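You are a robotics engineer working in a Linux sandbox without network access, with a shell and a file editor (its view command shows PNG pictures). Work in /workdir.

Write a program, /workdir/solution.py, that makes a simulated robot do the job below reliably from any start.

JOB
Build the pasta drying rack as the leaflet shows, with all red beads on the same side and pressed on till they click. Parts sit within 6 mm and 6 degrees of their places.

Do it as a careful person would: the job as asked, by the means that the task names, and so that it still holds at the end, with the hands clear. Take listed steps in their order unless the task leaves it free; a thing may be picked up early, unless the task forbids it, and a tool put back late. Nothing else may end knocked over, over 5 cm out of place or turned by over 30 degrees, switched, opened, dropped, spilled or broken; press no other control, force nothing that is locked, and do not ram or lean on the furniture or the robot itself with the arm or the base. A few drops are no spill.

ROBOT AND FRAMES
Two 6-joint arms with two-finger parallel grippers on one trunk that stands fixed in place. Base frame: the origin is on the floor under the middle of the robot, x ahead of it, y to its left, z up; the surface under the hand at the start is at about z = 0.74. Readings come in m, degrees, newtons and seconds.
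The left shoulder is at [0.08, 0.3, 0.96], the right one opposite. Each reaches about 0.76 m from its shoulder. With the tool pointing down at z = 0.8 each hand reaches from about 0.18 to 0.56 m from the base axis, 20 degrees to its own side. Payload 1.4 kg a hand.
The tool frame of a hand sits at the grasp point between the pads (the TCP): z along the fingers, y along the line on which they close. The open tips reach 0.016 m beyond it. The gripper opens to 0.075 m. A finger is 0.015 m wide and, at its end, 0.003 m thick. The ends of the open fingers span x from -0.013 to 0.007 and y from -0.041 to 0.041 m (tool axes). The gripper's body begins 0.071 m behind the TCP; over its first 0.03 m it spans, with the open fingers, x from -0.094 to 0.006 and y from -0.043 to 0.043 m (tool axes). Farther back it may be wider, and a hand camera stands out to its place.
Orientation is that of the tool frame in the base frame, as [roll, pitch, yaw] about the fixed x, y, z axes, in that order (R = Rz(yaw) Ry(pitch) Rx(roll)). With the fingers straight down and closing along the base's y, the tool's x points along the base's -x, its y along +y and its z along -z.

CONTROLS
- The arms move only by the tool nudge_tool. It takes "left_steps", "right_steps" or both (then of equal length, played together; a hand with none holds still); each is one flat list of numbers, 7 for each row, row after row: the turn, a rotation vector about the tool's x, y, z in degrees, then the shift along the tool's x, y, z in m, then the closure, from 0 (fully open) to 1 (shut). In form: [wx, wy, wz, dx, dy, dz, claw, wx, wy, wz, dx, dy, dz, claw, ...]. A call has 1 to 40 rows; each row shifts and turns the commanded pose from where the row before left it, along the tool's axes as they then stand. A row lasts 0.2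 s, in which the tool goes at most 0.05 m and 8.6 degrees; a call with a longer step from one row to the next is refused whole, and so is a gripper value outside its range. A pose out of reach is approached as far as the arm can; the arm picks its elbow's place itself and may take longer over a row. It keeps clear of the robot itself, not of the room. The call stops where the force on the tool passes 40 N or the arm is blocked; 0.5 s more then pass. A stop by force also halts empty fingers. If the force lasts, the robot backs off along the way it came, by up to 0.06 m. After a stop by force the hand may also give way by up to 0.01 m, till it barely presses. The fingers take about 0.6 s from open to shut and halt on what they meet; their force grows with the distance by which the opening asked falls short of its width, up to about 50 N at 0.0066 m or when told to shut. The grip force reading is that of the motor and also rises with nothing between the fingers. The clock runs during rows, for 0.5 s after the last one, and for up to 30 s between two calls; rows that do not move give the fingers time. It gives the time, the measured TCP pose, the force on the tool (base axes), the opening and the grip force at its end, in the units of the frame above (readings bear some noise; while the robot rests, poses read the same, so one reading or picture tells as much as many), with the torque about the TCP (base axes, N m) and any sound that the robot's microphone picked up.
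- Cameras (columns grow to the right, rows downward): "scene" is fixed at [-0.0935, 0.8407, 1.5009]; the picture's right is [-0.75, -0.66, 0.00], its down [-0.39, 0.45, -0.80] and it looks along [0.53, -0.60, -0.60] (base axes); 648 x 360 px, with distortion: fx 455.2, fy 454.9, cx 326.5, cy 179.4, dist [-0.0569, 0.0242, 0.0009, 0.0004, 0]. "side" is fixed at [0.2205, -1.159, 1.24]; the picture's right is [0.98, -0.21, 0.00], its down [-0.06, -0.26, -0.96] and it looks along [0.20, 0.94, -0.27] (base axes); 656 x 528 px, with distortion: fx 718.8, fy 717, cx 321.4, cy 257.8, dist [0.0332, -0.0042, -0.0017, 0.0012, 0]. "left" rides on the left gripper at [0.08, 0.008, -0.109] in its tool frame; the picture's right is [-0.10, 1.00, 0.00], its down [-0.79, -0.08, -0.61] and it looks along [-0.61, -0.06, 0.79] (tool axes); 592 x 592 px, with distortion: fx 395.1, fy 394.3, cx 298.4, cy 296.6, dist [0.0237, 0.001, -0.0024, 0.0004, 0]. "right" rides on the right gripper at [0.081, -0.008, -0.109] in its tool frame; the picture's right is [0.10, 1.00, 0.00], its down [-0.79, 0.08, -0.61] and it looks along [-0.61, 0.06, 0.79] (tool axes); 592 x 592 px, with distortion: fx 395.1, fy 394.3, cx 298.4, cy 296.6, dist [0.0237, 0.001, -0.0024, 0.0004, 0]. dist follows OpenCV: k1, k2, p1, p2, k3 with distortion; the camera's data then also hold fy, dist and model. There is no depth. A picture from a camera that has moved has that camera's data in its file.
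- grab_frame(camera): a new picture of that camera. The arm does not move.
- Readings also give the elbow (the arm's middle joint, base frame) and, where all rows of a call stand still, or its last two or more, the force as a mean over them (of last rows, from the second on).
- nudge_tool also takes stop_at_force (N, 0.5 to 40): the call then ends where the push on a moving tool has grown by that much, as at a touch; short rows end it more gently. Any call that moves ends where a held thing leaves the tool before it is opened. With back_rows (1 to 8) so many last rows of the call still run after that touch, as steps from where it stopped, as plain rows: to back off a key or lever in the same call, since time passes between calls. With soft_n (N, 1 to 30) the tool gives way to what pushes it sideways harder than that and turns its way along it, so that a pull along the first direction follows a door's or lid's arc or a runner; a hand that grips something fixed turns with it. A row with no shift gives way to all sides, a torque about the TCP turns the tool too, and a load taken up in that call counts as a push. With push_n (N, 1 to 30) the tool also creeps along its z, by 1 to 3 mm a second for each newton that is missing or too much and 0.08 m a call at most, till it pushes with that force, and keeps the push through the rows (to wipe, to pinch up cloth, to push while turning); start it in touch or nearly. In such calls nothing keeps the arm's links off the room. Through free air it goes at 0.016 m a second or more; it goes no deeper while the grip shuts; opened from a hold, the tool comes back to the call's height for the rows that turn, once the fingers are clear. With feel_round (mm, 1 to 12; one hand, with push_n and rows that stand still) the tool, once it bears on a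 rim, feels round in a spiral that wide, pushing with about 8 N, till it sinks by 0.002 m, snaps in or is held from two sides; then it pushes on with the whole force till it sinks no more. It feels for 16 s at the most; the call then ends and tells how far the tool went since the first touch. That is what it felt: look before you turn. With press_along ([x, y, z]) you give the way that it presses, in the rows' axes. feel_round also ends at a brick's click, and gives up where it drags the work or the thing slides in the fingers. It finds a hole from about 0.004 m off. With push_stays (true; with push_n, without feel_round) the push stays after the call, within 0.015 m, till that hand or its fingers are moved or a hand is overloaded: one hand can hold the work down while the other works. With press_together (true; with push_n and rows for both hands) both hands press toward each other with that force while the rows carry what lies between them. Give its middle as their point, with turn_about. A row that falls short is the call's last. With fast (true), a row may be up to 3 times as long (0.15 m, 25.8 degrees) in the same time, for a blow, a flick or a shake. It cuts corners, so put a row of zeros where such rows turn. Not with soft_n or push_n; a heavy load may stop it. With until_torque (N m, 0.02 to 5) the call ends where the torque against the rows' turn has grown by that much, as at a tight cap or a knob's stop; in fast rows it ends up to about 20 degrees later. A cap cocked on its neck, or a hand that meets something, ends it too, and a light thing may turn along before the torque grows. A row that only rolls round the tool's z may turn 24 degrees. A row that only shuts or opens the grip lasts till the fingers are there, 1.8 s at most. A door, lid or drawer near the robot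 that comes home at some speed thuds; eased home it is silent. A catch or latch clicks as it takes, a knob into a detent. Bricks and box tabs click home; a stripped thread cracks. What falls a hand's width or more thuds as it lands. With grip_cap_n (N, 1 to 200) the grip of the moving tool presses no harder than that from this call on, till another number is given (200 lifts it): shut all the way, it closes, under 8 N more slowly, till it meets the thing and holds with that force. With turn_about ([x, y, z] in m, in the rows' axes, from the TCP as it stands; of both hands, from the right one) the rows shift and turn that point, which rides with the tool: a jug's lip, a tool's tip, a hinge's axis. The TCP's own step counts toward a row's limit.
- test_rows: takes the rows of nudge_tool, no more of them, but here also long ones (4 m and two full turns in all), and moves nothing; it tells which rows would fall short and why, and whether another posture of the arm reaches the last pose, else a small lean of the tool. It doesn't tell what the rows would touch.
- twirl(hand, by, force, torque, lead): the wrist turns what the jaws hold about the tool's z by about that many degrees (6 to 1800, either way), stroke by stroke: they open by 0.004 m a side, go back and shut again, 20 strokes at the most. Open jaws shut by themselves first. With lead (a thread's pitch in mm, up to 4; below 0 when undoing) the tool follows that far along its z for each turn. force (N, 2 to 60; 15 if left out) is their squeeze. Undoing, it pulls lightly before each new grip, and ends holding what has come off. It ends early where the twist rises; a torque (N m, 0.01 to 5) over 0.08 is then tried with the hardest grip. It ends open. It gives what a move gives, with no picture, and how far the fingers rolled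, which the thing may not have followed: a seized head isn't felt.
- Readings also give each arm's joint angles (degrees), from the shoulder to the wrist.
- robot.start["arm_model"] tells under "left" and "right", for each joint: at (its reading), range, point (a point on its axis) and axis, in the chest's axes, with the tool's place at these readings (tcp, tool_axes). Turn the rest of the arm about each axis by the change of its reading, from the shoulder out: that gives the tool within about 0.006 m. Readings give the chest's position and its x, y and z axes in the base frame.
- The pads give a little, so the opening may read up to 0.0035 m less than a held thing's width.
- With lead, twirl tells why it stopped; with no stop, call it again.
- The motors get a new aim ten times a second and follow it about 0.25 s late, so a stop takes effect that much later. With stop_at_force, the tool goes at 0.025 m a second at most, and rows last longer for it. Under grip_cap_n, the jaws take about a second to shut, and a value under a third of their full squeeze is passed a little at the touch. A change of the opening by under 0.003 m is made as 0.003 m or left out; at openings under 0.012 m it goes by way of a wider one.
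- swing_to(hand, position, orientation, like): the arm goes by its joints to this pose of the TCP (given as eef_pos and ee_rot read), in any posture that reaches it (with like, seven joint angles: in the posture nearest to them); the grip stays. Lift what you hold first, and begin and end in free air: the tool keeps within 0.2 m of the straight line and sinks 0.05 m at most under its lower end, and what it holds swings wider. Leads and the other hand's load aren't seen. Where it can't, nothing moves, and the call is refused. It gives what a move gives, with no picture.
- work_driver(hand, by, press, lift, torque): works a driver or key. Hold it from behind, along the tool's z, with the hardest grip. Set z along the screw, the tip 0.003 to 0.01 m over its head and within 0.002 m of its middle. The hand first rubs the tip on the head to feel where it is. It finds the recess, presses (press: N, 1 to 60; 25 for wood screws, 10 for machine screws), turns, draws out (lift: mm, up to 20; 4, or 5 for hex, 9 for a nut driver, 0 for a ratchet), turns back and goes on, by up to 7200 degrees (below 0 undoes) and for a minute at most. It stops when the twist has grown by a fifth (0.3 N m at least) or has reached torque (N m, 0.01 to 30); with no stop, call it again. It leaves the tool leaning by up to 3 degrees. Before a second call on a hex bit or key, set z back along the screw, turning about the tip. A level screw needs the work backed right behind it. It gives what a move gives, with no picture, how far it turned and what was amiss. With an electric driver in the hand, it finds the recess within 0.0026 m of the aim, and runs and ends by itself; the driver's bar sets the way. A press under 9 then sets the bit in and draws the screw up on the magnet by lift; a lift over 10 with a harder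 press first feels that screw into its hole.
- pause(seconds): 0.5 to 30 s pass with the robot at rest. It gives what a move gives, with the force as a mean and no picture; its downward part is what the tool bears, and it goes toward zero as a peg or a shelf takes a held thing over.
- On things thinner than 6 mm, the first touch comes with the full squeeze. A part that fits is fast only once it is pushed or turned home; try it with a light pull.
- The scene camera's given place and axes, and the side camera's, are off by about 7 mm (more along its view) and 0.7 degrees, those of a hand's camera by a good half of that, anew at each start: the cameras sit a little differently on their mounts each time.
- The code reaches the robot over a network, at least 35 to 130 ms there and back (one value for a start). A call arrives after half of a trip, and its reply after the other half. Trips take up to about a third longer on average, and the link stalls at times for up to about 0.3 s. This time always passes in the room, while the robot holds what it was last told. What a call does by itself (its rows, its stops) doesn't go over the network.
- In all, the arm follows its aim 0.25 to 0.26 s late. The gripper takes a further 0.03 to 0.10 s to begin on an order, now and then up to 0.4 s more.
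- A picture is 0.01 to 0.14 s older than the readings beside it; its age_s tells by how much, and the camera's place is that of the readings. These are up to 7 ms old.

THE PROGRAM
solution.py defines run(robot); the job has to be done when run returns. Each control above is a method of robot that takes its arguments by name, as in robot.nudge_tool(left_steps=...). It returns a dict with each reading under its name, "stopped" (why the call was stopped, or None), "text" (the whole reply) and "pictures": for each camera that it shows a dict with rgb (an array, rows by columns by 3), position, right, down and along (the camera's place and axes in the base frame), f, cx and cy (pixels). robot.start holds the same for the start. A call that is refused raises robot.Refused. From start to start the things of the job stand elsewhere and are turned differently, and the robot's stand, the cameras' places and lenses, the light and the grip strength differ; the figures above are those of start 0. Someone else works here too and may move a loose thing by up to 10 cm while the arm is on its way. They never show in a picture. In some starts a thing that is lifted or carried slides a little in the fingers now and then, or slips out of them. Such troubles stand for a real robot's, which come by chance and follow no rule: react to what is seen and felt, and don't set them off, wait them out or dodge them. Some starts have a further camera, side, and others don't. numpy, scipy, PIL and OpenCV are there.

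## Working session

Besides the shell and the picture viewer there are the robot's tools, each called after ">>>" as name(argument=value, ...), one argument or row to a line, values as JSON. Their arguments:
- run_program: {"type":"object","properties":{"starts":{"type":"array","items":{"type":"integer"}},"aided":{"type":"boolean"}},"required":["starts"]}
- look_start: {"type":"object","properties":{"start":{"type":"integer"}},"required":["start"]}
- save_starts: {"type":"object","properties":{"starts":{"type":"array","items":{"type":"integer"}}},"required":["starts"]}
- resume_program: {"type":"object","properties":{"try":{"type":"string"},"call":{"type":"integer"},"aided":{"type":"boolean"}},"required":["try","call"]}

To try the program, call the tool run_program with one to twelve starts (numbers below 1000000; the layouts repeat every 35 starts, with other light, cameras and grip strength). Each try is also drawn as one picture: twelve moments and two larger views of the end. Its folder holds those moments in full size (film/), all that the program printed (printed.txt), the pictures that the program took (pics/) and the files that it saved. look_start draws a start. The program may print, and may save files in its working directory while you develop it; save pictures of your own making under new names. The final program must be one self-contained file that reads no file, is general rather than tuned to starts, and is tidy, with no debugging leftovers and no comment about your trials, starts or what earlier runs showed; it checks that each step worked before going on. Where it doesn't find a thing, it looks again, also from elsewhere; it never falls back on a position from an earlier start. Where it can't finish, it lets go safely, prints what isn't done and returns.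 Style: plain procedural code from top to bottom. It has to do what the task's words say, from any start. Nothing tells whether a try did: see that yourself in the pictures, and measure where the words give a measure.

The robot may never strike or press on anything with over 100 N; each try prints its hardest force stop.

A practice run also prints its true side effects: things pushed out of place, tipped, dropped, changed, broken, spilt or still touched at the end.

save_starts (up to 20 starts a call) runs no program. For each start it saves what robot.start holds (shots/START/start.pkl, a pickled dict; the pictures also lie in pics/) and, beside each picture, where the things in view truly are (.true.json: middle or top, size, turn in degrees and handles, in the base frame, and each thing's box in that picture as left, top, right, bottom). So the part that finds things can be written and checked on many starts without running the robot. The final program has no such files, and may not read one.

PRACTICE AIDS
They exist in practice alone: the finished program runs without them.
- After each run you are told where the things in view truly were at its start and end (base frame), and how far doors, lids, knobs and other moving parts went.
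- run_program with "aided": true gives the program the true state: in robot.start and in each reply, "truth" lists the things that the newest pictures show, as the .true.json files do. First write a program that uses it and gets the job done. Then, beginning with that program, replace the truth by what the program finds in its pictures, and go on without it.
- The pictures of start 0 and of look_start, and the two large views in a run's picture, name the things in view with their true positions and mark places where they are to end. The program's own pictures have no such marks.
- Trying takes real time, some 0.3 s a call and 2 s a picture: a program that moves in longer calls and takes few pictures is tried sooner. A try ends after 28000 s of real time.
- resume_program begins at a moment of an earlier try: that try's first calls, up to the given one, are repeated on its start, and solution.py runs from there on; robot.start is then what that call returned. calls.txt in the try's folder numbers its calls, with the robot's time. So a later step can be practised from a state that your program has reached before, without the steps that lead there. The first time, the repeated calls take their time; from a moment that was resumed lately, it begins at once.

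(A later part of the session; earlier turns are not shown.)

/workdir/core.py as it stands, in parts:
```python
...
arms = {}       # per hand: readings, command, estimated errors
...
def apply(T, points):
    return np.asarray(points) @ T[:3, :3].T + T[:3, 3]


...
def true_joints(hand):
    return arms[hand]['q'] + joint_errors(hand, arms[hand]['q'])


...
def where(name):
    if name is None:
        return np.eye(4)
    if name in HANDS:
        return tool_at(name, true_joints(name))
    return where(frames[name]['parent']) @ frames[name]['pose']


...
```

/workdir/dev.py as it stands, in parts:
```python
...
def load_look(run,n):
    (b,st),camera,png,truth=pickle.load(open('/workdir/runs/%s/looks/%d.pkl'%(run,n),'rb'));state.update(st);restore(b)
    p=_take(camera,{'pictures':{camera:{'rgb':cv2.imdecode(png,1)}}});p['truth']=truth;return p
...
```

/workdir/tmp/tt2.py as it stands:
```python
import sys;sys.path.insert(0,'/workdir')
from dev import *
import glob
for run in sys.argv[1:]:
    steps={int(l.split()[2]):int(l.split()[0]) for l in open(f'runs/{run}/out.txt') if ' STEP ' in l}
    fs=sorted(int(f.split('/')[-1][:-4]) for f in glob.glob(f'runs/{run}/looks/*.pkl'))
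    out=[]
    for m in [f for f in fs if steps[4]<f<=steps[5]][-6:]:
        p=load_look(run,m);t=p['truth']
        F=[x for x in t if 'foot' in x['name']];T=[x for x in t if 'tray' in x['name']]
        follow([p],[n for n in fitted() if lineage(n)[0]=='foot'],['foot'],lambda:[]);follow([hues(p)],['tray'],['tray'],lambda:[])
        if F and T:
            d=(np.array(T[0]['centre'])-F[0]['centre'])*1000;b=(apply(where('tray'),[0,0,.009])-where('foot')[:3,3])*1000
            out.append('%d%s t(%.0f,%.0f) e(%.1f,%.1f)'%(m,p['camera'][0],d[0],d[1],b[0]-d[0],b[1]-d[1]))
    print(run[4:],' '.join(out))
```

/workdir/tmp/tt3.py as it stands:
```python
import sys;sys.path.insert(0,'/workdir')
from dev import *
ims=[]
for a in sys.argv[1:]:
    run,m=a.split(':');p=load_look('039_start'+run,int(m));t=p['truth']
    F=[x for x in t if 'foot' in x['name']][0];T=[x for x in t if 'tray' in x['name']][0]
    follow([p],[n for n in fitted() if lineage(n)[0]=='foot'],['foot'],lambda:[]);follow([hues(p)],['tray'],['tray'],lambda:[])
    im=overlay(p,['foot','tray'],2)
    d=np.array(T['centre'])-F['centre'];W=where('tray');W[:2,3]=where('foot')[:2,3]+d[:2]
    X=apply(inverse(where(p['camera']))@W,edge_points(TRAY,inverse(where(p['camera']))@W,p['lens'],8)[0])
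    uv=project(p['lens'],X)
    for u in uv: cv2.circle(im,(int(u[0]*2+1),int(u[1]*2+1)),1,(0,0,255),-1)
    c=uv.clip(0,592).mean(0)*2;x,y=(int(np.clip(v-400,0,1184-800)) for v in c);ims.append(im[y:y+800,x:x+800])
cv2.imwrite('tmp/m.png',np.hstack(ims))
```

>>> run_program(
  starts=[6,43,48,63,65,11,16,17,21,23,24,25],
  aided=true,
)

```text
start 6: the program ran to its end; ended at 2582 s after 1015 calls; force stops 0; side effects: none; picture: runs/040_start6/film.png
truly, at the start (base frame, m): pasta rack foot middle [0.543, 0.044, 0.766], turned -108.0 degrees; flour tray middle [0.467, 0.555, 0.749], turned 11.0 degrees; rack upright middle [0.549, 0.332, 0.867], turned -90.0 degrees; rack upright middle [0.549, 0.268, 0.867], turned -90.0 degrees; drying rod middle [0.403, -0.175, 0.763], turned -74.0 degrees; drying rod middle [0.414, -0.213, 0.763], turned -74.0 degrees; drying rod middle [0.424, -0.252, 0.763], turned -74.0 degrees; drying rod middle [0.435, -0.29, 0.763], turned -74.0 degrees; drying rod middle [0.446, -0.329, 0.763], turned -74.0 degrees; drying rod middle [0.457, -0.367, 0.763], turned -74.0 degrees; end bead middle [0.331, 0.19, 0.757], turned -179.0 degrees; end bead middle [0.332, 0.136, 0.757], turned -179.0 degrees; end bead middle [0.334, 0.082, 0.757], turned -179.0 degrees; end bead middle [0.336, 0.028, 0.757], turned -179.0 degrees; end bead middle [0.338, -0.026, 0.757], turned -179.0 degrees; end bead middle [0.34, -0.08, 0.757], turned 2.0 degrees
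truly, at the end (base frame, m): pasta rack foot middle [0.562, 0.05, 0.766], turned -98.0 degrees; flour tray middle [0.562, 0.05, 0.767], turned -98.0 degrees; rack upright middle [0.576, 0.154, 0.873], turned -98.0 degrees; rack upright middle [0.548, -0.054, 0.873], turned -98.0 degrees; drying rod middle [0.461, 0.059, 0.972], turned -8.0 degrees; drying rod middle [0.502, 0.056, 0.972], turned 172.0 degrees; drying rod middle [0.542, 0.049, 0.972], turned -8.0 degrees; drying rod middle [0.58, 0.042, 0.972], turned -8.0 degrees; drying rod middle [0.62, 0.038, 0.972], turned -8.0 degrees; drying rod middle [0.66, 0.032, 0.972], turned -8.0 degrees; end bead middle [0.678, 0.159, 0.972], turned 172.0 degrees; end bead middle [0.638, 0.166, 0.972], turned 172.0 degrees; end bead middle [0.598, 0.17, 0.972], turned 172.0 degrees; end bead middle [0.559, 0.177, 0.972], turned 172.0 degrees; end bead middle [0.519, 0.183, 0.972], turned 172.0 degrees; end bead middle [0.479, 0.187, 0.972], turned 172.0 degrees

start 43: the program ran to its end; ended at 2533 s after 1033 calls; force stops 0; side effects: none; picture: runs/040_start43/film.png
truly, at the start (base frame, m): pasta rack foot middle [0.666, 0.017, 0.766], turned -81.0 degrees; flour tray middle [0.555, 0.446, 0.749], turned -178.0 degrees; rack upright middle [0.635, 0.293, 0.867], turned -84.0 degrees; rack upright middle [0.642, 0.229, 0.867], turned -84.0 degrees; drying rod middle [0.534, -0.212, 0.763], turned -78.0 degrees; drying rod middle [0.543, -0.251, 0.763], turned -78.0 degrees; drying rod middle [0.552, -0.29, 0.763], turned -78.0 degrees; drying rod middle [0.56, -0.329, 0.763], turned -78.0 degrees; drying rod middle [0.569, -0.368, 0.763], turned -78.0 degrees; drying rod middle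 [0.577, -0.408, 0.763], turned -78.0 degrees; end bead middle [0.464, 0.155, 0.757], turned -172.0 degrees; end bead middle [0.472, 0.101, 0.757], turned -172.0 degrees; end bead middle [0.48, 0.048, 0.757], turned -172.0 degrees; end bead middle [0.488, -0.005, 0.757], turned -172.0 degrees; end bead middle [0.496, -0.059, 0.757], turned -172.0 degrees; end bead middle [0.505, -0.112, 0.757], turned 9.0 degrees
truly, at the end (base frame, m): pasta rack foot middle [0.653, 0.023, 0.766], turned -87.0 degrees; flour tray middle [0.649, 0.024, 0.767], turned 94.0 degrees; rack upright middle [0.647, 0.127, 0.873], turned -87.0 degrees; rack upright middle [0.659, -0.082, 0.873], turned -87.0 degrees; drying rod middle [0.754, 0.023, 0.972], turned -177.0 degrees; drying rod middle [0.713, 0.023, 0.972], turned 3.0 degrees; drying rod middle [0.673, 0.02, 0.972], turned -177.0 degrees; drying rod middle [0.593, 0.015, 0.972], turned 3.0 degrees; drying rod middle [0.633, 0.018, 0.972], turned 3.0 degrees; drying rod middle [0.554, 0.014, 0.972], turned 3.0 degrees; end bead middle [0.546, 0.142, 0.972], turned 4.0 degrees

start 48: the program ran to its end; ended at 2345 s after 920 calls; force stops 0; side effects: none; picture: runs/040_start48/film.png
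truly, at the start (base frame, m): pasta rack foot middle [0.606, 0.101, 0.766], turned -179.0 degrees; flour tray middle [0.636, 0.557, 0.749], turned 2.0 degrees; rack upright middle [0.566, 0.39, 0.867], turned -65.0 degrees; rack upright middle [0.592, 0.332, 0.867], turned -65.0 degrees; drying rod middle [0.539, -0.144, 0.763], turned -92.0 degrees; drying rod middle [0.538, -0.184, 0.763], turned -92.0 degrees; drying rod middle [0.536, -0.224, 0.763], turned -92.0 degrees; drying rod middle [0.535, -0.264, 0.763], turned -92.0 degrees; drying rod middle [0.534, -0.303, 0.763], turned -92.0 degrees; drying rod middle [0.532, -0.343, 0.763], turned -92.0 degrees; end bead middle [0.392, 0.337, 0.757], turned -178.0 degrees; end bead middle [0.394, 0.283, 0.757], turned -178.0 degrees; end bead middle [0.396, 0.229, 0.757], turned -178.0 degrees; end bead middle [0.399, 0.175, 0.757], turned -178.0 degrees; end bead middle [0.401, 0.121, 0.757], turned -178.0 degrees; end bead middle [0.404, 0.067, 0.757], turned 3.0 degrees
truly, at the end (base frame, m): pasta rack foot middle [0.601, 0.087, 0.766], turned -95.0 degrees; flour tray middle [0.599, 0.084, 0.767], turned -95.0 degrees; rack upright middle [0.611, 0.19, 0.873], turned -95.0 degrees; rack upright middle [0.592, -0.017, 0.873], turned -96.0 degrees; drying rod middle [0.701, 0.072, 0.972], turned -5.0 degrees; drying rod middle [0.661, 0.076, 0.972], turned -5.0 degrees; drying rod middle [0.621, 0.08, 0.972], turned -5.0 degrees; drying rod middle [0.581, 0.084, 0.972], turned -5.0 degrees; drying rod middle [0.542, 0.091, 0.972], turned -5.0 degrees; drying rod middle [0.502, 0.095, 0.972], turned -6.0 degrees; end bead middle [0.554, 0.219, 0.972], turned 175.0 degrees; end bead middle [0.633, 0.208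, 0.972], turned 175.0 degrees; end bead middle [0.713, 0.199, 0.972], turned 175.0 degrees; end bead middle [0.514, 0.223, 0.972], turned 174.0 degrees; end bead middle [0.593, 0.212, 0.972], turned 175.0 degrees; end bead middle [0.672, 0.204, 0.972], turned 175.0 degrees

start 63: the simulator could not run this start; take another

start 65: the program ran to its end; ended at 406 s after 221 calls; force stops 0; side effects: tallarin upright is still touched; picture: runs/040_start65/film.png
truly, at the start (base frame, m): pasta rack foot middle [0.502, -0.191, 0.766], turned -41.0 degrees; flour tray middle [0.767, 0.169, 0.749], turned 41.0 degrees; rack upright middle [0.584, 0.053, 0.867], turned -123.0 degrees; rack upright middle [0.549, 0.0, 0.867], turned -123.0 degrees; drying rod middle [0.334, -0.395, 0.763], turned -136.0 degrees; drying rod middle [0.305, -0.423, 0.763], turned -136.0 degrees; drying rod middle [0.276, -0.45, 0.763], turned -136.0 degrees; drying rod middle [0.247, -0.478, 0.763], turned -136.0 degrees; drying rod middle [0.218, -0.505, 0.763], turned -136.0 degrees; drying rod middle [0.189, -0.533, 0.763], turned -136.0 degrees; end bead middle [0.398, -0.018, 0.757], turned 137.0 degrees; end bead middle [0.361, -0.057, 0.757], turned 137.0 degrees; end bead middle [0.324, -0.097, 0.757], turned 137.0 degrees; end bead middle [0.287, -0.136, 0.757], turned 137.0 degrees; end bead middle [0.251, -0.176, 0.757], turned 137.0 degrees; end bead middle [0.215, -0.216, 0.757], turned -42.0 degrees
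truly, at the end (base frame, m): pasta rack foot middle [0.517, -0.203, 0.766], turned -98.0 degrees; flour tray middle [0.767, 0.169, 0.749], turned 41.0 degrees; rack upright middle [0.157, 0.574, 1.071], turned 47.0 degrees; rack upright middle [0.548, 0.0, 0.867], turned -122.0 degrees; drying rod middle [0.334, -0.395, 0.763], turned -136.0 degrees; drying rod middle [0.305, -0.423, 0.763], turned -136.0 degrees; drying rod middle [0.276, -0.45, 0.763], turned -136.0 degrees; drying rod middle [0.247, -0.478, 0.763], turned -136.0 degrees; drying rod middle [0.218, -0.505, 0.763], turned -136.0 degrees; drying rod middle [0.189, -0.533, 0.763], turned -136.0 degrees; end bead middle [0.398, -0.018, 0.757], turned 137.0 degrees; end bead middle [0.361, -0.057, 0.757], turned 137.0 degrees; end bead middle [0.324, -0.097, 0.757], turned 137.0 degrees; end bead middle [0.287, -0.136, 0.757], turned 137.0 degrees; end bead middle [0.251, -0.176, 0.757], turned 137.0 degrees; end bead middle [0.215, -0.216, 0.757], turned -42.0 degrees

start 11: the simulator could not run this start; take another

start 16: the program ran to its end; ended at 2444 s after 938 calls; force stops 0; side effects: none; picture: runs/040_start16/film.png
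truly, at the start (base frame, m): pasta rack foot middle [0.596, -0.061, 0.766], turned -44.0 degrees; flour tray middle [0.51, 0.438, 0.749], turned 158.0 degrees; rack upright middle [0.533, 0.254, 0.867], turned -102.0 degrees; rack upright middle [0.52, 0.192, 0.867], turned -102.0 degrees; drying rod middle [0.548, -0.271, 0.763], turned -85.0 degrees; drying rod middle [0.552, -0.311, 0.763], turned -85.0 degrees; drying rod middle [0.555, -0.351, 0.763], turned -85.0 degrees; drying rod middle [0.558, -0.391, 0.763], turned -85.0 degrees; drying rod middle [0.562, -0.431, 0.763], turned -85.0 degrees; drying rod middle [0.565, -0.471, 0.763], turned -85.0 degrees; end bead middle [0.39, 0.084, 0.757], turned -179.0 degrees; end bead middle [0.391, 0.03, 0.757], turned -179.0 degrees; end bead middle [0.393, -0.024, 0.757], turned -179.0 degrees; end bead middle [0.394, -0.078, 0.757], turned -179.0 degrees; end bead middle [0.396, -0.132, 0.757], turned -179.0 degrees; end bead middle [0.398, -0.186, 0.757], turned 2.0 degrees
truly, at the end (base frame, m): pasta rack foot middle [0.584, -0.026, 0.766], turned -92.0 degrees; flour tray middle [0.582, -0.024, 0.767], turned 87.0 degrees; rack upright middle [0.588, 0.078, 0.873], turned -92.0 degrees; rack upright middle [0.58, -0.131, 0.873], turned -93.0 degrees; drying rod middle [0.684, -0.035, 0.972], turned -2.0 degrees; drying rod middle [0.644, -0.033, 0.972], turned -2.0 degrees; drying rod middle [0.604, -0.032, 0.972], turned -2.0 degrees; drying rod middle [0.564, -0.029, 0.972], turned -2.0 degrees; drying rod middle [0.523, -0.027, 0.972], turned -2.0 degrees; drying rod middle [0.484, -0.028, 0.972], turned -2.0 degrees; end bead middle [0.688, 0.093, 0.972], turned 178.0 degrees; end bead middle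 [0.648, 0.095, 0.972], turned 178.0 degrees; end bead middle [0.568, 0.099, 0.972], turned 178.0 degrees; end bead middle [0.609, 0.096, 0.972], turned 178.0 degrees; end bead middle [0.528, 0.102, 0.972], turned 178.0 degrees; end bead middle [0.488, 0.101, 0.972], turned 178.0 degrees

start 17: the program ran to its end; ended at 781 s after 202 calls; force stops 0; side effects: none; picture: runs/040_start17/film.png
truly, at the start (base frame, m): pasta rack foot middle [0.515, -0.069, 0.766], turned -85.0 degrees; flour tray middle [0.463, 0.421, 0.749], turned 55.0 degrees; rack upright middle [0.57, 0.214, 0.867], turned -101.0 degrees; rack upright middle [0.558, 0.152, 0.867], turned -101.0 degrees; drying rod middle [0.549, -0.288, 0.763], turned -89.0 degrees; drying rod middle [0.55, -0.328, 0.763], turned -89.0 degrees; drying rod middle [0.55, -0.368, 0.763], turned -89.0 degrees; drying rod middle [0.551, -0.408, 0.763], turned -89.0 degrees; drying rod middle [0.552, -0.448, 0.763], turned -89.0 degrees; drying rod middle [0.553, -0.488, 0.763], turned -89.0 degrees; end bead middle [0.376, 0.145, 0.757], turned 169.0 degrees; end bead middle [0.367, 0.092, 0.757], turned 169.0 degrees; end bead middle [0.357, 0.039, 0.757], turned 169.0 degrees; end bead middle [0.347, -0.014, 0.757], turned 169.0 degrees; end bead middle [0.338, -0.067, 0.757], turned 169.0 degrees; end bead middle [0.329, -0.12, 0.757], turned -10.0 degrees
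truly, at the end (base frame, m): pasta rack foot middle [0.515, -0.069, 0.766], turned -85.0 degrees; flour tray middle [0.463, 0.421, 0.749], turned 55.0 degrees; rack upright middle [0.57, 0.214, 0.867], turned -101.0 degrees; rack upright middle [0.558, 0.152, 0.867], turned -101.0 degrees; drying rod middle [0.549, -0.288, 0.763], turned -89.0 degrees; drying rod middle [0.55, -0.328, 0.763], turned -89.0 degrees; drying rod middle [0.55, -0.368, 0.763], turned -89.0 degrees; drying rod middle [0.551, -0.408, 0.763], turned -89.0 degrees; drying rod middle [0.552, -0.448, 0.763], turned -89.0 degrees; drying rod middle [0.553, -0.488, 0.763], turned -89.0 degrees; end bead middle [0.376, 0.145, 0.757], turned 169.0 degrees; end bead middle [0.367, 0.092, 0.757], turned 169.0 degrees; end bead middle [0.357, 0.039, 0.757], turned 169.0 degrees; end bead middle [0.347, -0.014, 0.757], turned 169.0 degrees; end bead middle [0.338, -0.067, 0.757], turned 169.0 degrees; end bead middle [0.329, -0.12, 0.757], turned -10.0 degrees

start 21: the simulator could not run this start; take another

start 23: the program ran to its end; ended at 2655 s after 993 calls; force stops 0; side effects: none; picture: runs/040_start23/film.png
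truly, at the start (base frame, m): pasta rack foot middle [0.59, 0.041, 0.766], turned -1.0 degrees; flour tray middle [0.56, 0.604, 0.749], turned 135.0 degrees; rack upright middle [0.591, 0.379, 0.867], turned -59.0 degrees; rack upright middle [0.623, 0.324, 0.867], turned -59.0 degrees; drying rod middle [0.579, -0.146, 0.763], turned -116.0 degrees; drying rod middle [0.562, -0.182, 0.763], turned -116.0 degrees; drying rod middle [0.545, -0.218, 0.763], turned -116.0 degrees; drying rod middle [0.527, -0.254, 0.763], turned -116.0 degrees; drying rod middle [0.51, -0.29, 0.763], turned -116.0 degrees; drying rod middle [0.493, -0.326, 0.763], turned -116.0 degrees; end bead middle [0.41, 0.34, 0.757], turned 177.0 degrees; end bead middle [0.408, 0.286, 0.757], turned 177.0 degrees; end bead middle [0.406, 0.232, 0.757], turned 177.0 degrees; end bead middle [0.403, 0.178, 0.757], turned 177.0 degrees; end bead middle [0.401, 0.124, 0.757], turned 177.0 degrees; end bead middle [0.4, 0.07, 0.757], turned -2.0 degrees
truly, at the end (base frame, m): pasta rack foot middle [0.595, 0.091, 0.766], turned 83.0 degrees; flour tray middle [0.595, 0.088, 0.767], turned 83.0 degrees; rack upright middle [0.582, -0.013, 0.873], turned -98.0 degrees; rack upright middle [0.607, 0.193, 0.873], turned -97.0 degrees; drying rod middle [0.496, 0.102, 0.972], turned -7.0 degrees; drying rod middle [0.654, 0.079, 0.972], turned -7.0 degrees; drying rod middle [0.693, 0.073, 0.972], turned -7.0 degrees; drying rod middle [0.614, 0.084, 0.972], turned -7.0 degrees; drying rod middle [0.575, 0.089, 0.972], turned -7.0 degrees; drying rod middle [0.535, 0.096, 0.972], turned -7.0 degrees; end bead middle [0.551, 0.224, 0.972], turned 173.0 degrees; end bead middle [0.63, 0.212, 0.972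], turned 173.0 degrees; end bead middle [0.709, 0.201, 0.972], turned 173.0 degrees; end bead middle [0.512, 0.23, 0.972], turned 173.0 degrees; end bead middle [0.591, 0.217, 0.972], turned 173.0 degrees; end bead middle [0.67, 0.206, 0.972], turned 173.0 degrees

start 24: the program ran to its end; ended at 2225 s after 896 calls; force stops 0; side effects: none; picture: runs/040_start24/film.png
truly, at the start (base frame, m): pasta rack foot middle [0.606, 0.045, 0.766], turned -116.0 degrees; flour tray middle [0.502, 0.535, 0.749], turned 69.0 degrees; rack upright middle [0.599, 0.357, 0.867], turned -109.0 degrees; rack upright middle [0.578, 0.297, 0.867], turned -109.0 degrees; drying rod middle [0.567, -0.197, 0.763], turned -100.0 degrees; drying rod middle [0.56, -0.237, 0.763], turned -100.0 degrees; drying rod middle [0.553, -0.276, 0.763], turned -100.0 degrees; drying rod middle [0.547, -0.315, 0.763], turned -100.0 degrees; drying rod middle [0.54, -0.355, 0.763], turned -100.0 degrees; drying rod middle [0.533, -0.394, 0.763], turned -100.0 degrees; end bead middle [0.377, 0.156, 0.757], turned -174.0 degrees; end bead middle [0.383, 0.102, 0.757], turned -174.0 degrees; end bead middle [0.39, 0.049, 0.757], turned -174.0 degrees; end bead middle [0.396, -0.005, 0.757], turned -174.0 degrees; end bead middle [0.402, -0.058, 0.757], turned -174.0 degrees; end bead middle [0.41, -0.112, 0.757], turned 7.0 degrees
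truly, at the end (base frame, m): pasta rack foot middle [0.595, 0.053, 0.766], turned -96.0 degrees; flour tray middle [0.592, 0.052, 0.767], turned -96.0 degrees; rack upright middle [0.605, 0.157, 0.873], turned -96.0 degrees; rack upright middle [0.585, -0.052, 0.873], turned -95.0 degrees; drying rod middle [0.694, 0.038, 0.972], turned -6.0 degrees; drying rod middle [0.654, 0.042, 0.972], turned -6.0 degrees; drying rod middle [0.615, 0.048, 0.972], turned -5.0 degrees; drying rod middle [0.575, 0.051, 0.972], turned -6.0 degrees; drying rod middle [0.534, 0.056, 0.972], turned -6.0 degrees; drying rod middle [0.495, 0.059, 0.972], turned -5.0 degrees; end bead middle [0.707, 0.166, 0.972], turned 174.0 degrees; end bead middle [0.667, 0.17, 0.972], turned 174.0 degrees; end bead middle [0.627, 0.176, 0.972], turned 175.0 degrees; end bead middle [0.587, 0.179, 0.972], turned 174.0 degrees; end bead middle [0.547, 0.183, 0.972], turned 174.0 degrees; end bead middle [0.508, 0.187, 0.972], turned 175.0 degrees

start 25: the simulator could not run this start; take another
```

```bash
cd /workdir; grep -E "TROUBLE|FAILED|DROPPED|Traceback|Error" runs/040_*/out.txt | cut -c10-200 | head -60; ls runs/040_start63 runs/040_start11 2>&1 | head; tail -n 3 runs/040_start{63,11,21,25}/out.txt 2>&1 | cut -c1-200; free -m | head -2
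```

```text
start16/out.txt:33 TROUBLE the upright 1 is not seen where it should be
start17/out.txt:40 TROUBLE not found: cradle, leaflet
start17/out.txt:80 TROUBLE not found: cradle, leaflet
start17/out.txt:120 TROUBLE not found: cradle, leaflet
start17/out.txt:160 TROUBLE not found: cradle, leaflet
start17/out.txt:200 TROUBLE not found: cradle, leaflet
start17/out.txt:200 FAILED not found: cradle, leaflet ['attempt', 'attempt', 'survey']
start21/out.txt:19 TROUBLE the foot is not seen where it should be
start21/out.txt:161 TROUBLE the tray is off the middle
start21/out.txt:196 TROUBLE the tray is off the middle
start23/out.txt:165 TROUBLE the tray is off the middle
start23/out.txt:210 TROUBLE the tray is off the middle
start23/out.txt:656 TROUBLE the rod 5 is stuck
start25/out.txt:19 TROUBLE the foot is not seen where it should be
start43/out.txt:490 TROUBLE the rod 1 is stuck
start43/out.txt:954 TROUBLE the bead 5 is not seen where it should be
start6/out.txt:151 TROUBLE the tray is off the middle
start6/out.txt:579 TROUBLE the rod 4 is stuck
start6/out.txt:685 TROUBLE the rod 5 is stuck
start65/out.txt:129 TROUBLE the upright 0 is caught on its socket
start65/out.txt:170 TROUBLE the upright 0 is caught on its socket
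start65/out.txt:174 TROUBLE the arm was stopped: stopped in row 4 (left hand): the arm was blocked; the commanded pose is now the measured one
start65/out.txt:176 TROUBLE the arm was stopped: stopped in row 4 (left hand): the arm was blocked; the commanded pose is now the measured one
start65/out.txt:212 TROUBLE the upright 0 is caught on its socket
start65/out.txt:212 FAILED the upright 0 is caught on its socket ['attempt', 'attempt', 'fit_upright']
runs/040_start11:
ck_124.pkl
ck_15.pkl
ck_180.pkl
ck_213.pkl
ck_80.pkl
looks
out.txt
pics
printed.txt
==> runs/040_start63/out.txt <==
203   doubt [0.7 2. ]
205   doubt [0.3 0.8]
207   surprise 2.4

==> runs/040_start11/out.txt <==
224   look r rod5:0.75/67 d0.2/0.3
224 choose 0.32 15
224 spin -40 228

==> runs/040_start21/out.txt <==
196 TROUBLE the tray is off the middle
196 CK trouble t=438 cpu=72
196 choose 2.5 1050

==> runs/040_start25/out.txt <==
195   look r rod5:0.81/69 d0.4/0.4
195 choose 2.04 13
195 spin -40 88
               total        used        free      shared  buff/cache   available
Mem:            3984         320        3723          13         130        3664
```

```bash
cd /workdir && tail -n 6 runs/040_start43/out.txt | cut -c1-160; grep -E "^[0-9]+ +(40|10|3|2|-2) \[|tilt|^[0-9]+ tray " runs/040_start{21,23,6,43,48,24,16}/out.txt | cut -c15-80 | sed 's/.out.txt//' | grep -vE " (40|10) \[" | paste - - | cut -c1-150; sed -i 's/,lambda:\[\])/)/g' tmp/tt2.py tmp/tt3.py; python tmp/tt2.py 040_start{21,23,6,43,48,24,16,11,25,63} 2>&1 | cut -c1-300
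```

```text
1029 CK step 17 t=2505 cpu=399
1029 STEP 18 park left
1031 CK step 18 t=2522 cpu=402
1031 STEP 19 park right
1033 CK step 19 t=2533 cpu=402
1033 CK end t=2533 cpu=402
21:135 tilt 8	21:151   3 [-4.  -1.6 -7.9  2.1  0.7 -0.4]
21:155   2 [-1.4 -0.5  1.2  0.8  0.7 -0.2]	21:157   -2 [ 0.5 -0.7  3.  -0.1  0.2 -0. ]
21:161 tray [ 0.3 -6.3 -0.3 -0.   0.   0.2]	21:170 tilt 8
21:184   3 [-11.3   1.4  -3.6   3.    1.    0.7]	21:189   2 [-1.  -0.7  1.   0.   0.3  0. ]
21:191   -2 [-0.4  0.8  3.7  0.2  0.3  0. ]	21:196 tray [ 6.7 -5.3 -0.3 -0.1  0.1 -0.9]
23:125 tilt 0	23:142   3 [-8.9 -3.1  4.2 -1.6  2.1 -0.1]
23:146   2 [-3.9 -0.4 -7.1  1.6 -4.7 -1.7]	23:159   -2 [-4.6 -0.6 -1.  -0.1  0.2 -0. ]
23:165 tray [ 4.3 -0.6 -0.2 -0.2 -0.   2.3]	23:176 tilt 0
23:192   3 [-5.2 -2.6  6.1 -1.2  1.8  0. ]	23:202   2 [-3.   0.   1.5  0.8  0.5 -0. ]
23:205   -2 [ 0.8 -0.1  1.7 -0.1 -0.4 -0.1]	23:210 tray [ 4.9  1.6 -0.1 -0.2 -0.2  0.9]
23:219 tilt 0	23:229   3 [-4.9 -0.6  8.8 -0.4  2.   0.4]
23:235   2 [-0.6 -0.5  3.7  0.1  0.5  0.3]	23:236   -2 [-0.6 -0.7  0.3 -0.2  0.2  0.3]
23:241 tray [ 2.8 -0.1 -0.  -0.   0.   0.1]	23:989 tray [ 2.9 -0.8 -0.1 -0.1  0.1  0.1]
6:126 tilt 0	6:139   3 [ 1.7 -1.5  5.7  0.1 -4.3  0.6]
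6:141   2 [ 1.9 -1.7  2.1 -0.1 -0.2 -0.3]	6:146   -2 [ 0.9 -0.2  3.4  0.  -0.2  0.3]
6:151 tray [-6.5 -0.   0.1 -0.   0.1 -0.1]	6:160 tilt 0
6:168   3 [-0.   0.2 10.1 -0.2  0.   0.1]	6:170   2 [-2.   0.8  4.9  1.  -0.4  0.4]
6:176   -2 [-0.1 -0.7  0.8 -0.  -0.1 -0.1]	6:180 tray [ 0.4  0.9 -0.1 -0.  -0.  -0.1]
6:1011 tray [ 0.3  0.9 -0.2 -0.1  0.1 -0. ]	43:123 tilt 16
43:141   3 [ 1.9 -1.4  8.1 -0.7 -0.8 -0.9]	43:155   2 [ 1.3  2.2  0.7  0.4 -0.4  0.3]
43:161   -2 [ 0.5 -0.   2.2  0.1 -0.3  0. ]	43:165 tray [ 1.3  2.9 -0.4  0.  -0.1  0.1]
43:1029 tray [ 1.4  5.2 -0.4  0.2 -0.1  0.9]	48:157 tilt 8
48:172   3 [ 4.   0.4  9.   0.3 -2.  -0. ]	48:176   2 [-1.2  0.2  2.6  0.1 -0.6  0. ]
48:178   -2 [-0.1  0.2  1.4 -0.  -0.5  0.1]	48:182 tray [-2.5  2.1 -0.4  0.  -0.2 -0.2]
48:916 tray [-2.8  3.1 -0.4  0.1 -0.1 -0.1]	24:147 tilt 8
24:161   3 [-6.4 -3.9  1.8 -0.9  1.3  0.4]	24:165   2 [ 0.7  0.7  2.9  0.  -0.3 -0.1]
24:166   -2 [-0.6  0.4  2.1 -0.   0.1  0.1]	24:171 tray [ 0.9 -3.1 -0.5 -0.  -0.1 -0.5]
24:892 tray [ 1.3 -3.4 -0.5 -0.1 -0.  -0.4]	16:146 tilt 16
16:162   3 [0.6 3.6 9.1 0.8 0.9 0.6]	16:166   2 [0.7 0.1 2.1 0.  0.3 0.2]
16:168   -2 [ 0.8  1.5  0.5  0.5 -0.   0.1]	16:173 tray [ 1.  -0.8 -0.2  0.1 -0.  -0. ]
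16:934 tray [-1.5 -2.6 -0.3 -0.1 -0.  -0.5]	
Traceback (most recent call last):
  File "/workdir/tmp/tt2.py", line 8, in <module>
    for m in [f for f in fs if steps[4]<f<=steps[5]][-6:]:
                                           ~~~~~^^^
KeyError: 5
```

```bash
cd /workdir && head -n 30 runs/040_start17/out.txt | cut -c1-160; sed -n '/STEP 2/,$p' runs/040_start65/out.txt | cut -c1-170 | head -70
```

```text
0 STEP 0 survey
6 guess foot 0.72 [ 0.52 -0.08  0.74]
6 guess cradle 0.55 
6 guess leaflet 0.55 
6 guess holder 0.72 [0.57 0.18 0.74]
6 guess strip 0.91 [0.35 0.01 0.74]
6 guess tray 0.55 
8 guess cradle 0.55 
8 guess leaflet 0.55 
8 guess tray 0.58 [0.47 0.41 0.74]
10 guess cradle 0.55 
10 guess leaflet 0.55 
12 guess cradle 0.55 
12 guess leaflet 0.55 
20 guess cradle 0.55 
20 guess leaflet 0.55 
22 guess cradle 0.55 
22 guess leaflet 0.55 
24 guess cradle 0.55 
24 guess leaflet 0.55 
26 guess cradle 0.55 
26 guess leaflet 0.55 
33 guess cradle 0.55 
33 guess leaflet 0.55 
35 guess cradle 0.55 
35 guess leaflet 0.55 
37 guess cradle 0.55 
37 guess leaflet 0.55 
39 guess cradle 0.55 
39 guess leaflet 0.55 
82 STEP 2 fit_upright -1
82 choose 8.5 25
85   look l holder:0.90/541 d0.9/0.1 upright0:0.91/308 d0.2/0.1
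87   look l holder:0.89/461 d0.1/0.0 upright0:0.91/182 d0.1/0.0
91   look l holder:0.74/657 d0.0/0.0 upright0:0.64/375 d0.0/0.0
92   width 0.0293
94   look l upright0:0.71/380 d0.2/0.0
94 choose 0.06 1
99   look rl upright0:0.89/106,0.74/381 d1.0/0.1 foot:0.80/178,0.00/0 d0.5/0.0
105   look r upright0:0.70/146 d0.0/0.0 foot:0.78/180 d0.1/0.0
105   42 [-0.4 -1.2 41.   0.5 -0.5 -0.1]
112   look r upright0:0.79/203 d0.0/0.0 foot:0.80/171 d0.1/0.0
112   37 [-0.3  0.  36.   0.1  0.4 -0.1]
114   look r upright0:0.81/216 d0.1/0.0 foot:0.76/167 d0.0/0.0
114   32 [ 0.6  0.3 31.1  0.1  0.3 -0.2]
127   look r upright0:0.78/208 d0.2/0.0 foot:0.73/172 d0.1/0.0
127   26 [ 1.9  0.6 30.5  0.9 -0.7 -0.3]
129   wide upright 0 1 0.37 0.71
129   look r upright0:0.73/216 d3.6/0.7 foot:0.75/172 d0.1/0.0
129   12 [ 2.2  0.4 29.3  0.8 -0.9 -0.3]
129 TROUBLE the upright 0 is caught on its socket
129 CK trouble t=258 cpu=43
130 choose 0.06 1
134   look rl upright0:0.86/53,0.79/379 d1.9/0.3 foot:0.72/198,0.00/0 d0.4/0.0
141   look r upright0:0.67/126 d0.0/0.0 foot:0.74/183 d0.1/0.0
141   42 [ 0.3 -0.5 43.4  0.2 -0.4  0. ]
151   look r upright0:0.67/156 d0.1/0.0 foot:0.73/181 d0.1/0.0
151   37 [-1.  -0.4 36.9  0.2 -0.1  0.1]
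155   look r upright0:0.79/180 d0.0/0.0 foot:0.73/172 d0.0/0.0
155   32 [ 1.1 -0.2 32.2 -0.1 -0.   0. ]
168   look r upright0:0.74/181 d0.2/0.0 foot:0.67/172 d0.0/0.0
168   26 [ 2.3  0.8 31.3  0.9 -0.9 -0. ]
170   look r upright0:0.64/191 d0.1/0.1 foot:0.73/159 d0.2/0.0
170   12 [ 3.9  2.3 29.9  1.  -1.  -0.1]
170 TROUBLE the upright 0 is caught on its socket
170 CK trouble t=304 cpu=46
171 choose 0.06 1
173    >> stops so far: 1 | stopped in row 4 (left hand): the arm was blocked; the commanded pose is now the measured one
174    >> stops so far: 1
174 TROUBLE the arm was stopped: stopped in row 4 (left hand): the arm was blocked; the commanded pose is now the measured one
174 CK trouble t=316 cpu=46
174 choose 0.06 1
175    >> stops so far: 2 | stopped in row 4 (left hand): the arm was blocked; the commanded pose is now the measured one
176    >> stops so far: 2
176 TROUBLE the arm was stopped: stopped in row 4 (left hand): the arm was blocked; the commanded pose is now the measured one
176 CK trouble t=318 cpu=46
176 choose 0.06 1
177    >> stops so far: 2
178    >> stops so far: 2
180   look rl upright0:0.73/78,0.76/380 d0.7/0.1 foot:0.73/184,0.00/0 d0.2/0.0
181    >> stops so far: 2
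182    >> stops so far: 2
183    >> stops so far: 2
184    >> stops so far: 2
185    >> stops so far: 2
186   look r upright0:0.63/130 d0.2/0.0 foot:0.76/185 d0.1/0.0
186   42 [-0.6  0.2 42.3  0.4 -0.6 -0.3]
187    >> stops so far: 2
188    >> stops so far: 2
189    >> stops so far: 2
190    >> stops so far: 2
191    >> stops so far: 2
192    >> stops so far: 2
193    >> stops so far: 2
194    >> stops so far: 2
195   look r upright0:0.75/166 d0.0/0.0 foot:0.76/183 d0.1/0.0
195   37 [ 0.  -0.2 35.5  0.4 -0.3 -0.5]
196    >> stops so far: 2
197   look r upright0:0.83/195 d0.0/0.0 foot:0.76/180 d0.0/0.0
197   32 [ 0.3 -0.  31.5  0.3 -0.2 -0.4]
```

```bash
cd /workdir && cat v2.py | head -20; python v2.py 040.65:127 040.65:129 040.65:168 040.65:133; python - <<'E'
import sys;sys.path.insert(0,'/workdir')
from dev import *
for n in (114,127,129,168):
    p=load_look('040_start65',n)
    print(n,true_joints('left').round(0),arms['left']['q'].round(0),[(t['name'][:12],t['centre'],t['yaw'],t['tilt']) for t in p['truth'] if 'upright' in t['name'] or 'foot' in t['name']],apply(where('upright 0'),[0,0,.115]).round(4)*1000,where('foot')[:3,3]*1000)
E
```

```text
# v2.py RUN:n ... : overlays from several runs
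import sys
from dev import *
if os.path.exists('tmp/m.png'): os.remove('tmp/m.png')
ims=[];S=520
for a in sys.argv[1:]:
    run,n=a.split(':');p=load_look(run.replace('.','_start'),int(n))
    im=overlay(p,s=2,gain=1.3);im=im[::-1,::-1].copy() if p['camera'][:3] in('lef','rig') else im
    f=S/max(im.shape);im=cv2.resize(im,None,fx=f,fy=f,interpolation=cv2.INTER_AREA);b=np.zeros((S,S,3),np.uint8);b[:im.shape[0],:im.shape[1]]=im[:S,:S]
    cv2.putText(b,a+p['camera'][:2],(3,18),0,.6,(255,255,255),2);ims.append(b)
c=2 if len(ims) in(2,4) else min(3,len(ims))
while len(ims)%c: ims.append(ims[0]*0)
cv2.imwrite('tmp/m.png',np.vstack([np.hstack(ims[i:i+c]) for i in range(0,len(ims),c)]))
114 [-58.  55.  74. -39.  20. -90.] [-59.  54.  74. -41.  21. -84.] [('pasta rack f', [0.518, -0.203, 0.766], -98.0, 0), ('rack upright', [0.502, -0.308, 0.904], -98.0, 1), ('rack upright', [0.549, 0.0, 0.867], -123.0, 0)] [ 499.6 -307.6  904.3] [ 514.81 -202.57  740.19]
127 [-58.  55.  76. -42.  20. -90.] [-59.  54.  76. -44.  21. -84.] [('pasta rack f', [0.518, -0.203, 0.766], -98.0, 0), ('rack upright', [0.501, -0.306, 0.904], -98.0, 1), ('rack upright', [0.549, 0.0, 0.867], -123.0, 0)] [ 498.9 -306.8  903.9] [ 514.82 -202.55  740.18]
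129 [-58.  56.  76. -43.  20. -90.] [-58.  55.  76. -45.  21. -84.] [('pasta rack f', [0.518, -0.203, 0.766], -98.0, 0), ('rack upright', [0.501, -0.306, 0.904], -98.0, 1), ('rack upright', [0.549, 0.0, 0.867], -123.0, 0)] [ 499.8 -308.5  902.9] [ 514.84 -202.68  740.18]
168 [-58.  55.  76. -43.  20. -90.] [-59.  55.  76. -44.  21. -85.] [('pasta rack f', [0.517, -0.202, 0.766], -98.0, 0), ('rack upright', [0.501, -0.307, 0.904], -98.0, 1), ('rack upright', [0.549, 0.0, 0.867], -123.0, 0)] [ 499.5 -306.7  904.6] [ 515.03 -202.96  740.19]
```

View /workdir/tmp/m.png

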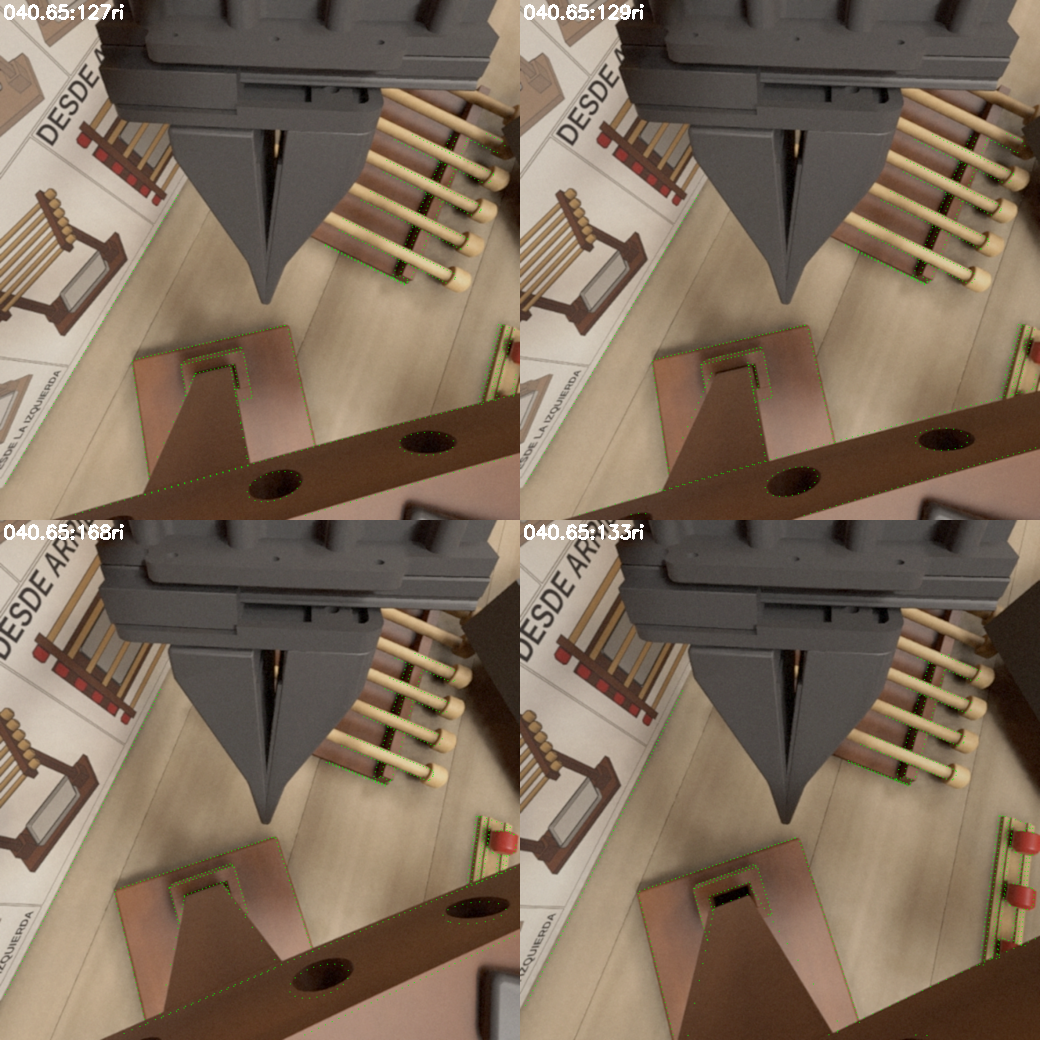

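```bash
cd /workdir && python - <<'E'
import sys;sys.path.insert(0,'/workdir')
from dev import *
R=pickle.load(open('runs/040_start65/rows.pkl','rb'))
for n,k,r,c in R:
    if (110<=n<=132 or 168<=n<=178) and k!='grab_frame':
        print(n,k[:5],np.round(np.array(r['left_eef_pos'])*1000,1),(c['left'][:3,3]*1000).round(0),'F',r['left_ft_force'],r['left_ft_torque'],'w',r['left_width'],r['right_ft_force'])
E
ls runs/040_start65/film | head -20
```

```text
110 nudge [ 444.6 -294.5 1017.7] [ 444. -294. 1040.] F [-1.3, 1.2, -1.8] [0.02, 0.05, 0.0] w 0.0293 [-3.7, 1.6, -0.7]
111 nudge [ 444.7 -294.3 1016.5] [ 444. -294. 1042.] F [0.5, -0.2, -1.7] [0.05, 0.1, -0.01] w 0.0293 [-3.9, 1.4, -1.1]
113 nudge [ 445.2 -294.9 1011.5] [ 445. -294. 1041.] F [-0.1, -0.2, -3.0] [-0.06, 0.08, 0.04] w 0.0293 [-3.1, 2.0, -1.5]
115 nudge [ 446.1 -294.4 1011.1] [ 445. -295. 1036.] F [-2.5, 3.0, -1.4] [0.13, 0.25, 0.06] w 0.0293 [-2.8, 2.8, -0.7]
116 nudge [ 445.  -295.2 1010.8] [ 446. -294. 1035.] F [-1.2, 2.5, -1.7] [0.21, 0.18, 0.01] w 0.0293 [-3.1, 1.1, -1.2]
117 nudge [ 444.8 -295.4 1010.9] [ 445. -295. 1034.] F [-2.0, 0.7, -1.1] [0.28, 0.34, 0.05] w 0.0293 [-3.4, 1.5, -0.6]
118 nudge [ 444.6 -294.8 1010.8] [ 443. -292. 1027.] F [1.3, -1.6, 1.3] [0.49, 0.4, 0.07] w 0.0293 [-3.4, 1.5, -1.1]
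119 nudge [ 444.9 -294.9 1010.6] [ 444. -294. 1033.] F [-2.3, 3.0, -0.1] [0.4, 0.35, 0.07] w 0.0293 [-4.2, 1.7, -0.4]
120 nudge [ 444.2 -293.6 1010.6] [ 443. -291. 1025.] F [0.3, -1.5, 1.3] [0.57, 0.47, 0.09] w 0.0293 [-3.0, 0.9, -1.3]
121 nudge [ 444.3 -293.4 1010.7] [ 444. -293. 1031.] F [-1.7, 3.8, -0.1] [0.45, 0.34, 0.09] w 0.0293 [-2.6, 2.1, -0.5]
122 nudge [ 444.2 -292.4 1010.4] [ 444. -293. 1030.] F [-0.8, 1.7, -0.1] [0.43, 0.4, 0.07] w 0.0293 [-2.8, 1.8, -0.9]
123 nudge [ 443.4 -292.3 1010.1] [ 444. -292. 1030.] F [-1.6, 1.4, 0.4] [0.44, 0.36, 0.09] w 0.0293 [-3.3, 1.9, -0.2]
124 nudge [ 443.2 -292.4 1010.2] [ 443. -292. 1030.] F [-0.4, 1.6, -1.7] [0.24, 0.24, 0.05] w 0.0293 [-3.2, 1.2, 0.7]
125 nudge [ 443.1 -292.  1009.8] [ 443. -291. 1029.] F [-2.6, 3.6, 0.7] [0.48, 0.38, 0.09] w 0.0293 [-3.0, 0.4, -1.0]
126 nudge [ 443.4 -291.9 1009.7] [ 443. -291. 1020.] F [-1.7, 1.3, -0.4] [0.24, 0.21, 0.07] w 0.0293 [-3.5, 1.8, 0.0]
128 nudge [ 444.5 -292.1 1008.5] [ 451. -293. 1001.] F [-5.7, 8.7, 3.9] [0.79, 0.63, 0.07] w 0.0295 [-3.2, 0.6, -0.7]
130 nudge [ 446.8 -291.9 1031.4] [ 451. -286. 1084.] F [-0.5, 1.1, -4.4] [0.0, 0.04, -0.01] w 0.0293 [-2.4, 0.7, -0.7]
131 nudge [ 447.7 -291.6 1036.6] [ 454. -292. 1054.] F [-4.4, 5.5, -0.8] [0.02, 0.11, -0.07] w 0.0293 [-2.8, 0.9, -0.6]
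132 nudge [ 448.1 -291.6 1037.1] [ 454. -292. 1054.] F [-3.4, 5.7, -0.4] [0.07, 0.12, -0.05] w 0.0293 [3.9, -2.8, 0.8]
169 nudge [ 444.8 -294.  1008.6] [ 452. -294.  988.] F [-8.0, 8.8, 4.3] [0.86, 0.58, 0.2] w 0.0295 [1.8, -1.1, 0.9]
171 nudge [ 447.7 -293.5 1025.1] [ 451. -287. 1078.] F [-0.3, 1.2, -4.0] [-0.03, 0.04, -0.02] w 0.0293 [3.7, -1.6, -0.4]
172 nudge [ 448.2 -293.  1027.7] [ 451. -287. 1078.] F [-0.1, 1.0, -3.9] [0.01, 0.05, -0.03] w 0.0293 [2.2, -0.6, 1.8]
173 nudge [ 448.  -293.1 1027.6] [ 449. -287. 1097.] F [0.0, 0.0, -1.2] [-0.07, 0.03, 0.01] w 0.0293 [0.2, -0.3, 0.6]
174 swing [ 447.6 -293.4 1024. ] [ 448. -293. 1028.] F [0.2, 0.0, -0.2] [-0.06, 0.05, 0.0] w 0.0293 [0.2, 0.6, -0.4]
175 nudge [ 448.  -292.9 1030.9] [ 450. -286. 1099.] F [0.4, 0.2, -0.2] [-0.06, 0.04, 0.0] w 0.0293 [0.6, -0.5, -0.4]
176 swing [ 447.6 -293.3 1027.7] [ 448. -293. 1031.] F [-0.1, 0.3, 0.1] [-0.05, 0.02, 0.0] w 0.0293 [-0.1, 0.3, -0.3]
177 nudge [ 449.6 -291.9 1035. ] [ 450. -286. 1099.] F [-0.1, 0.6, -3.6] [0.13, 0.13, 0.01] w 0.0293 [-0.6, 0.2, -0.6]
178 nudge [ 450.3 -291.5 1039.7] [ 450. -286. 1099.] F [0.3, 0.5, -3.2] [0.09, 0.1, -0.05] w 0.0293 [-6.0, 2.6, -1.6]
00_0s.png
01_25s.png
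02_53s.png
03_73s.png
04_95s.png
05_120s.png
06_155s.png
07_188s.png
08_230s.png
09_273s.png
10_349s.png
11_406s.png
```

View /workdir/runs/040_start65/film.png

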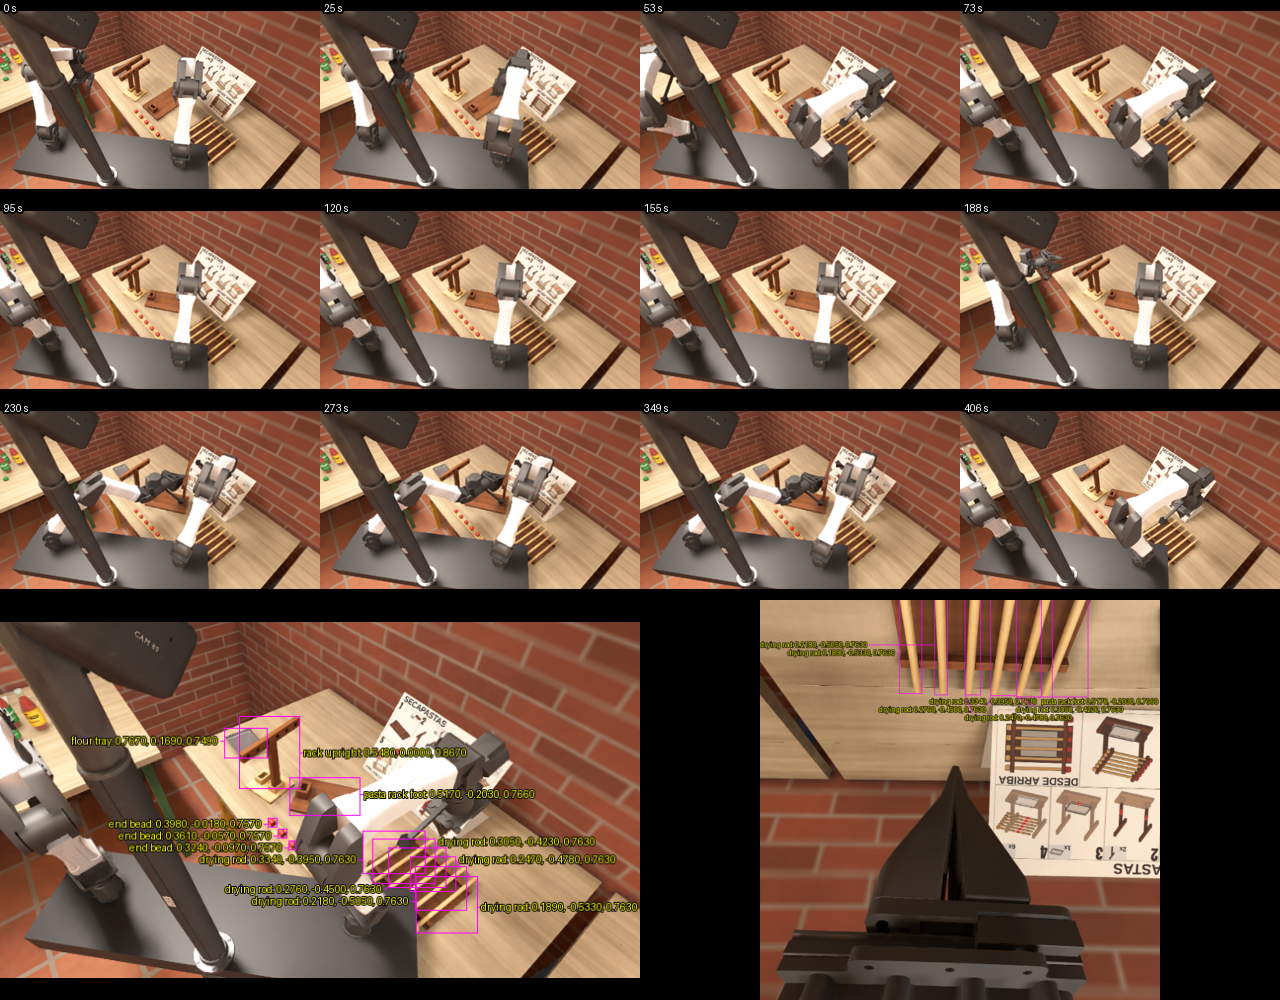

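```bash
cd /workdir && ls runs/040_start17/looks | sort -n | head -12 | tr '\n' ' '; python v2.py 040.17:0 040.17:2 040.17:4 040.17:6 040.17:8 040.17:12
```

```text
0.pkl 2.pkl 4.pkl 6.pkl 8.pkl 10.pkl 12.pkl 16.pkl 18.pkl 20.pkl 22.pkl 24.pkl 
```

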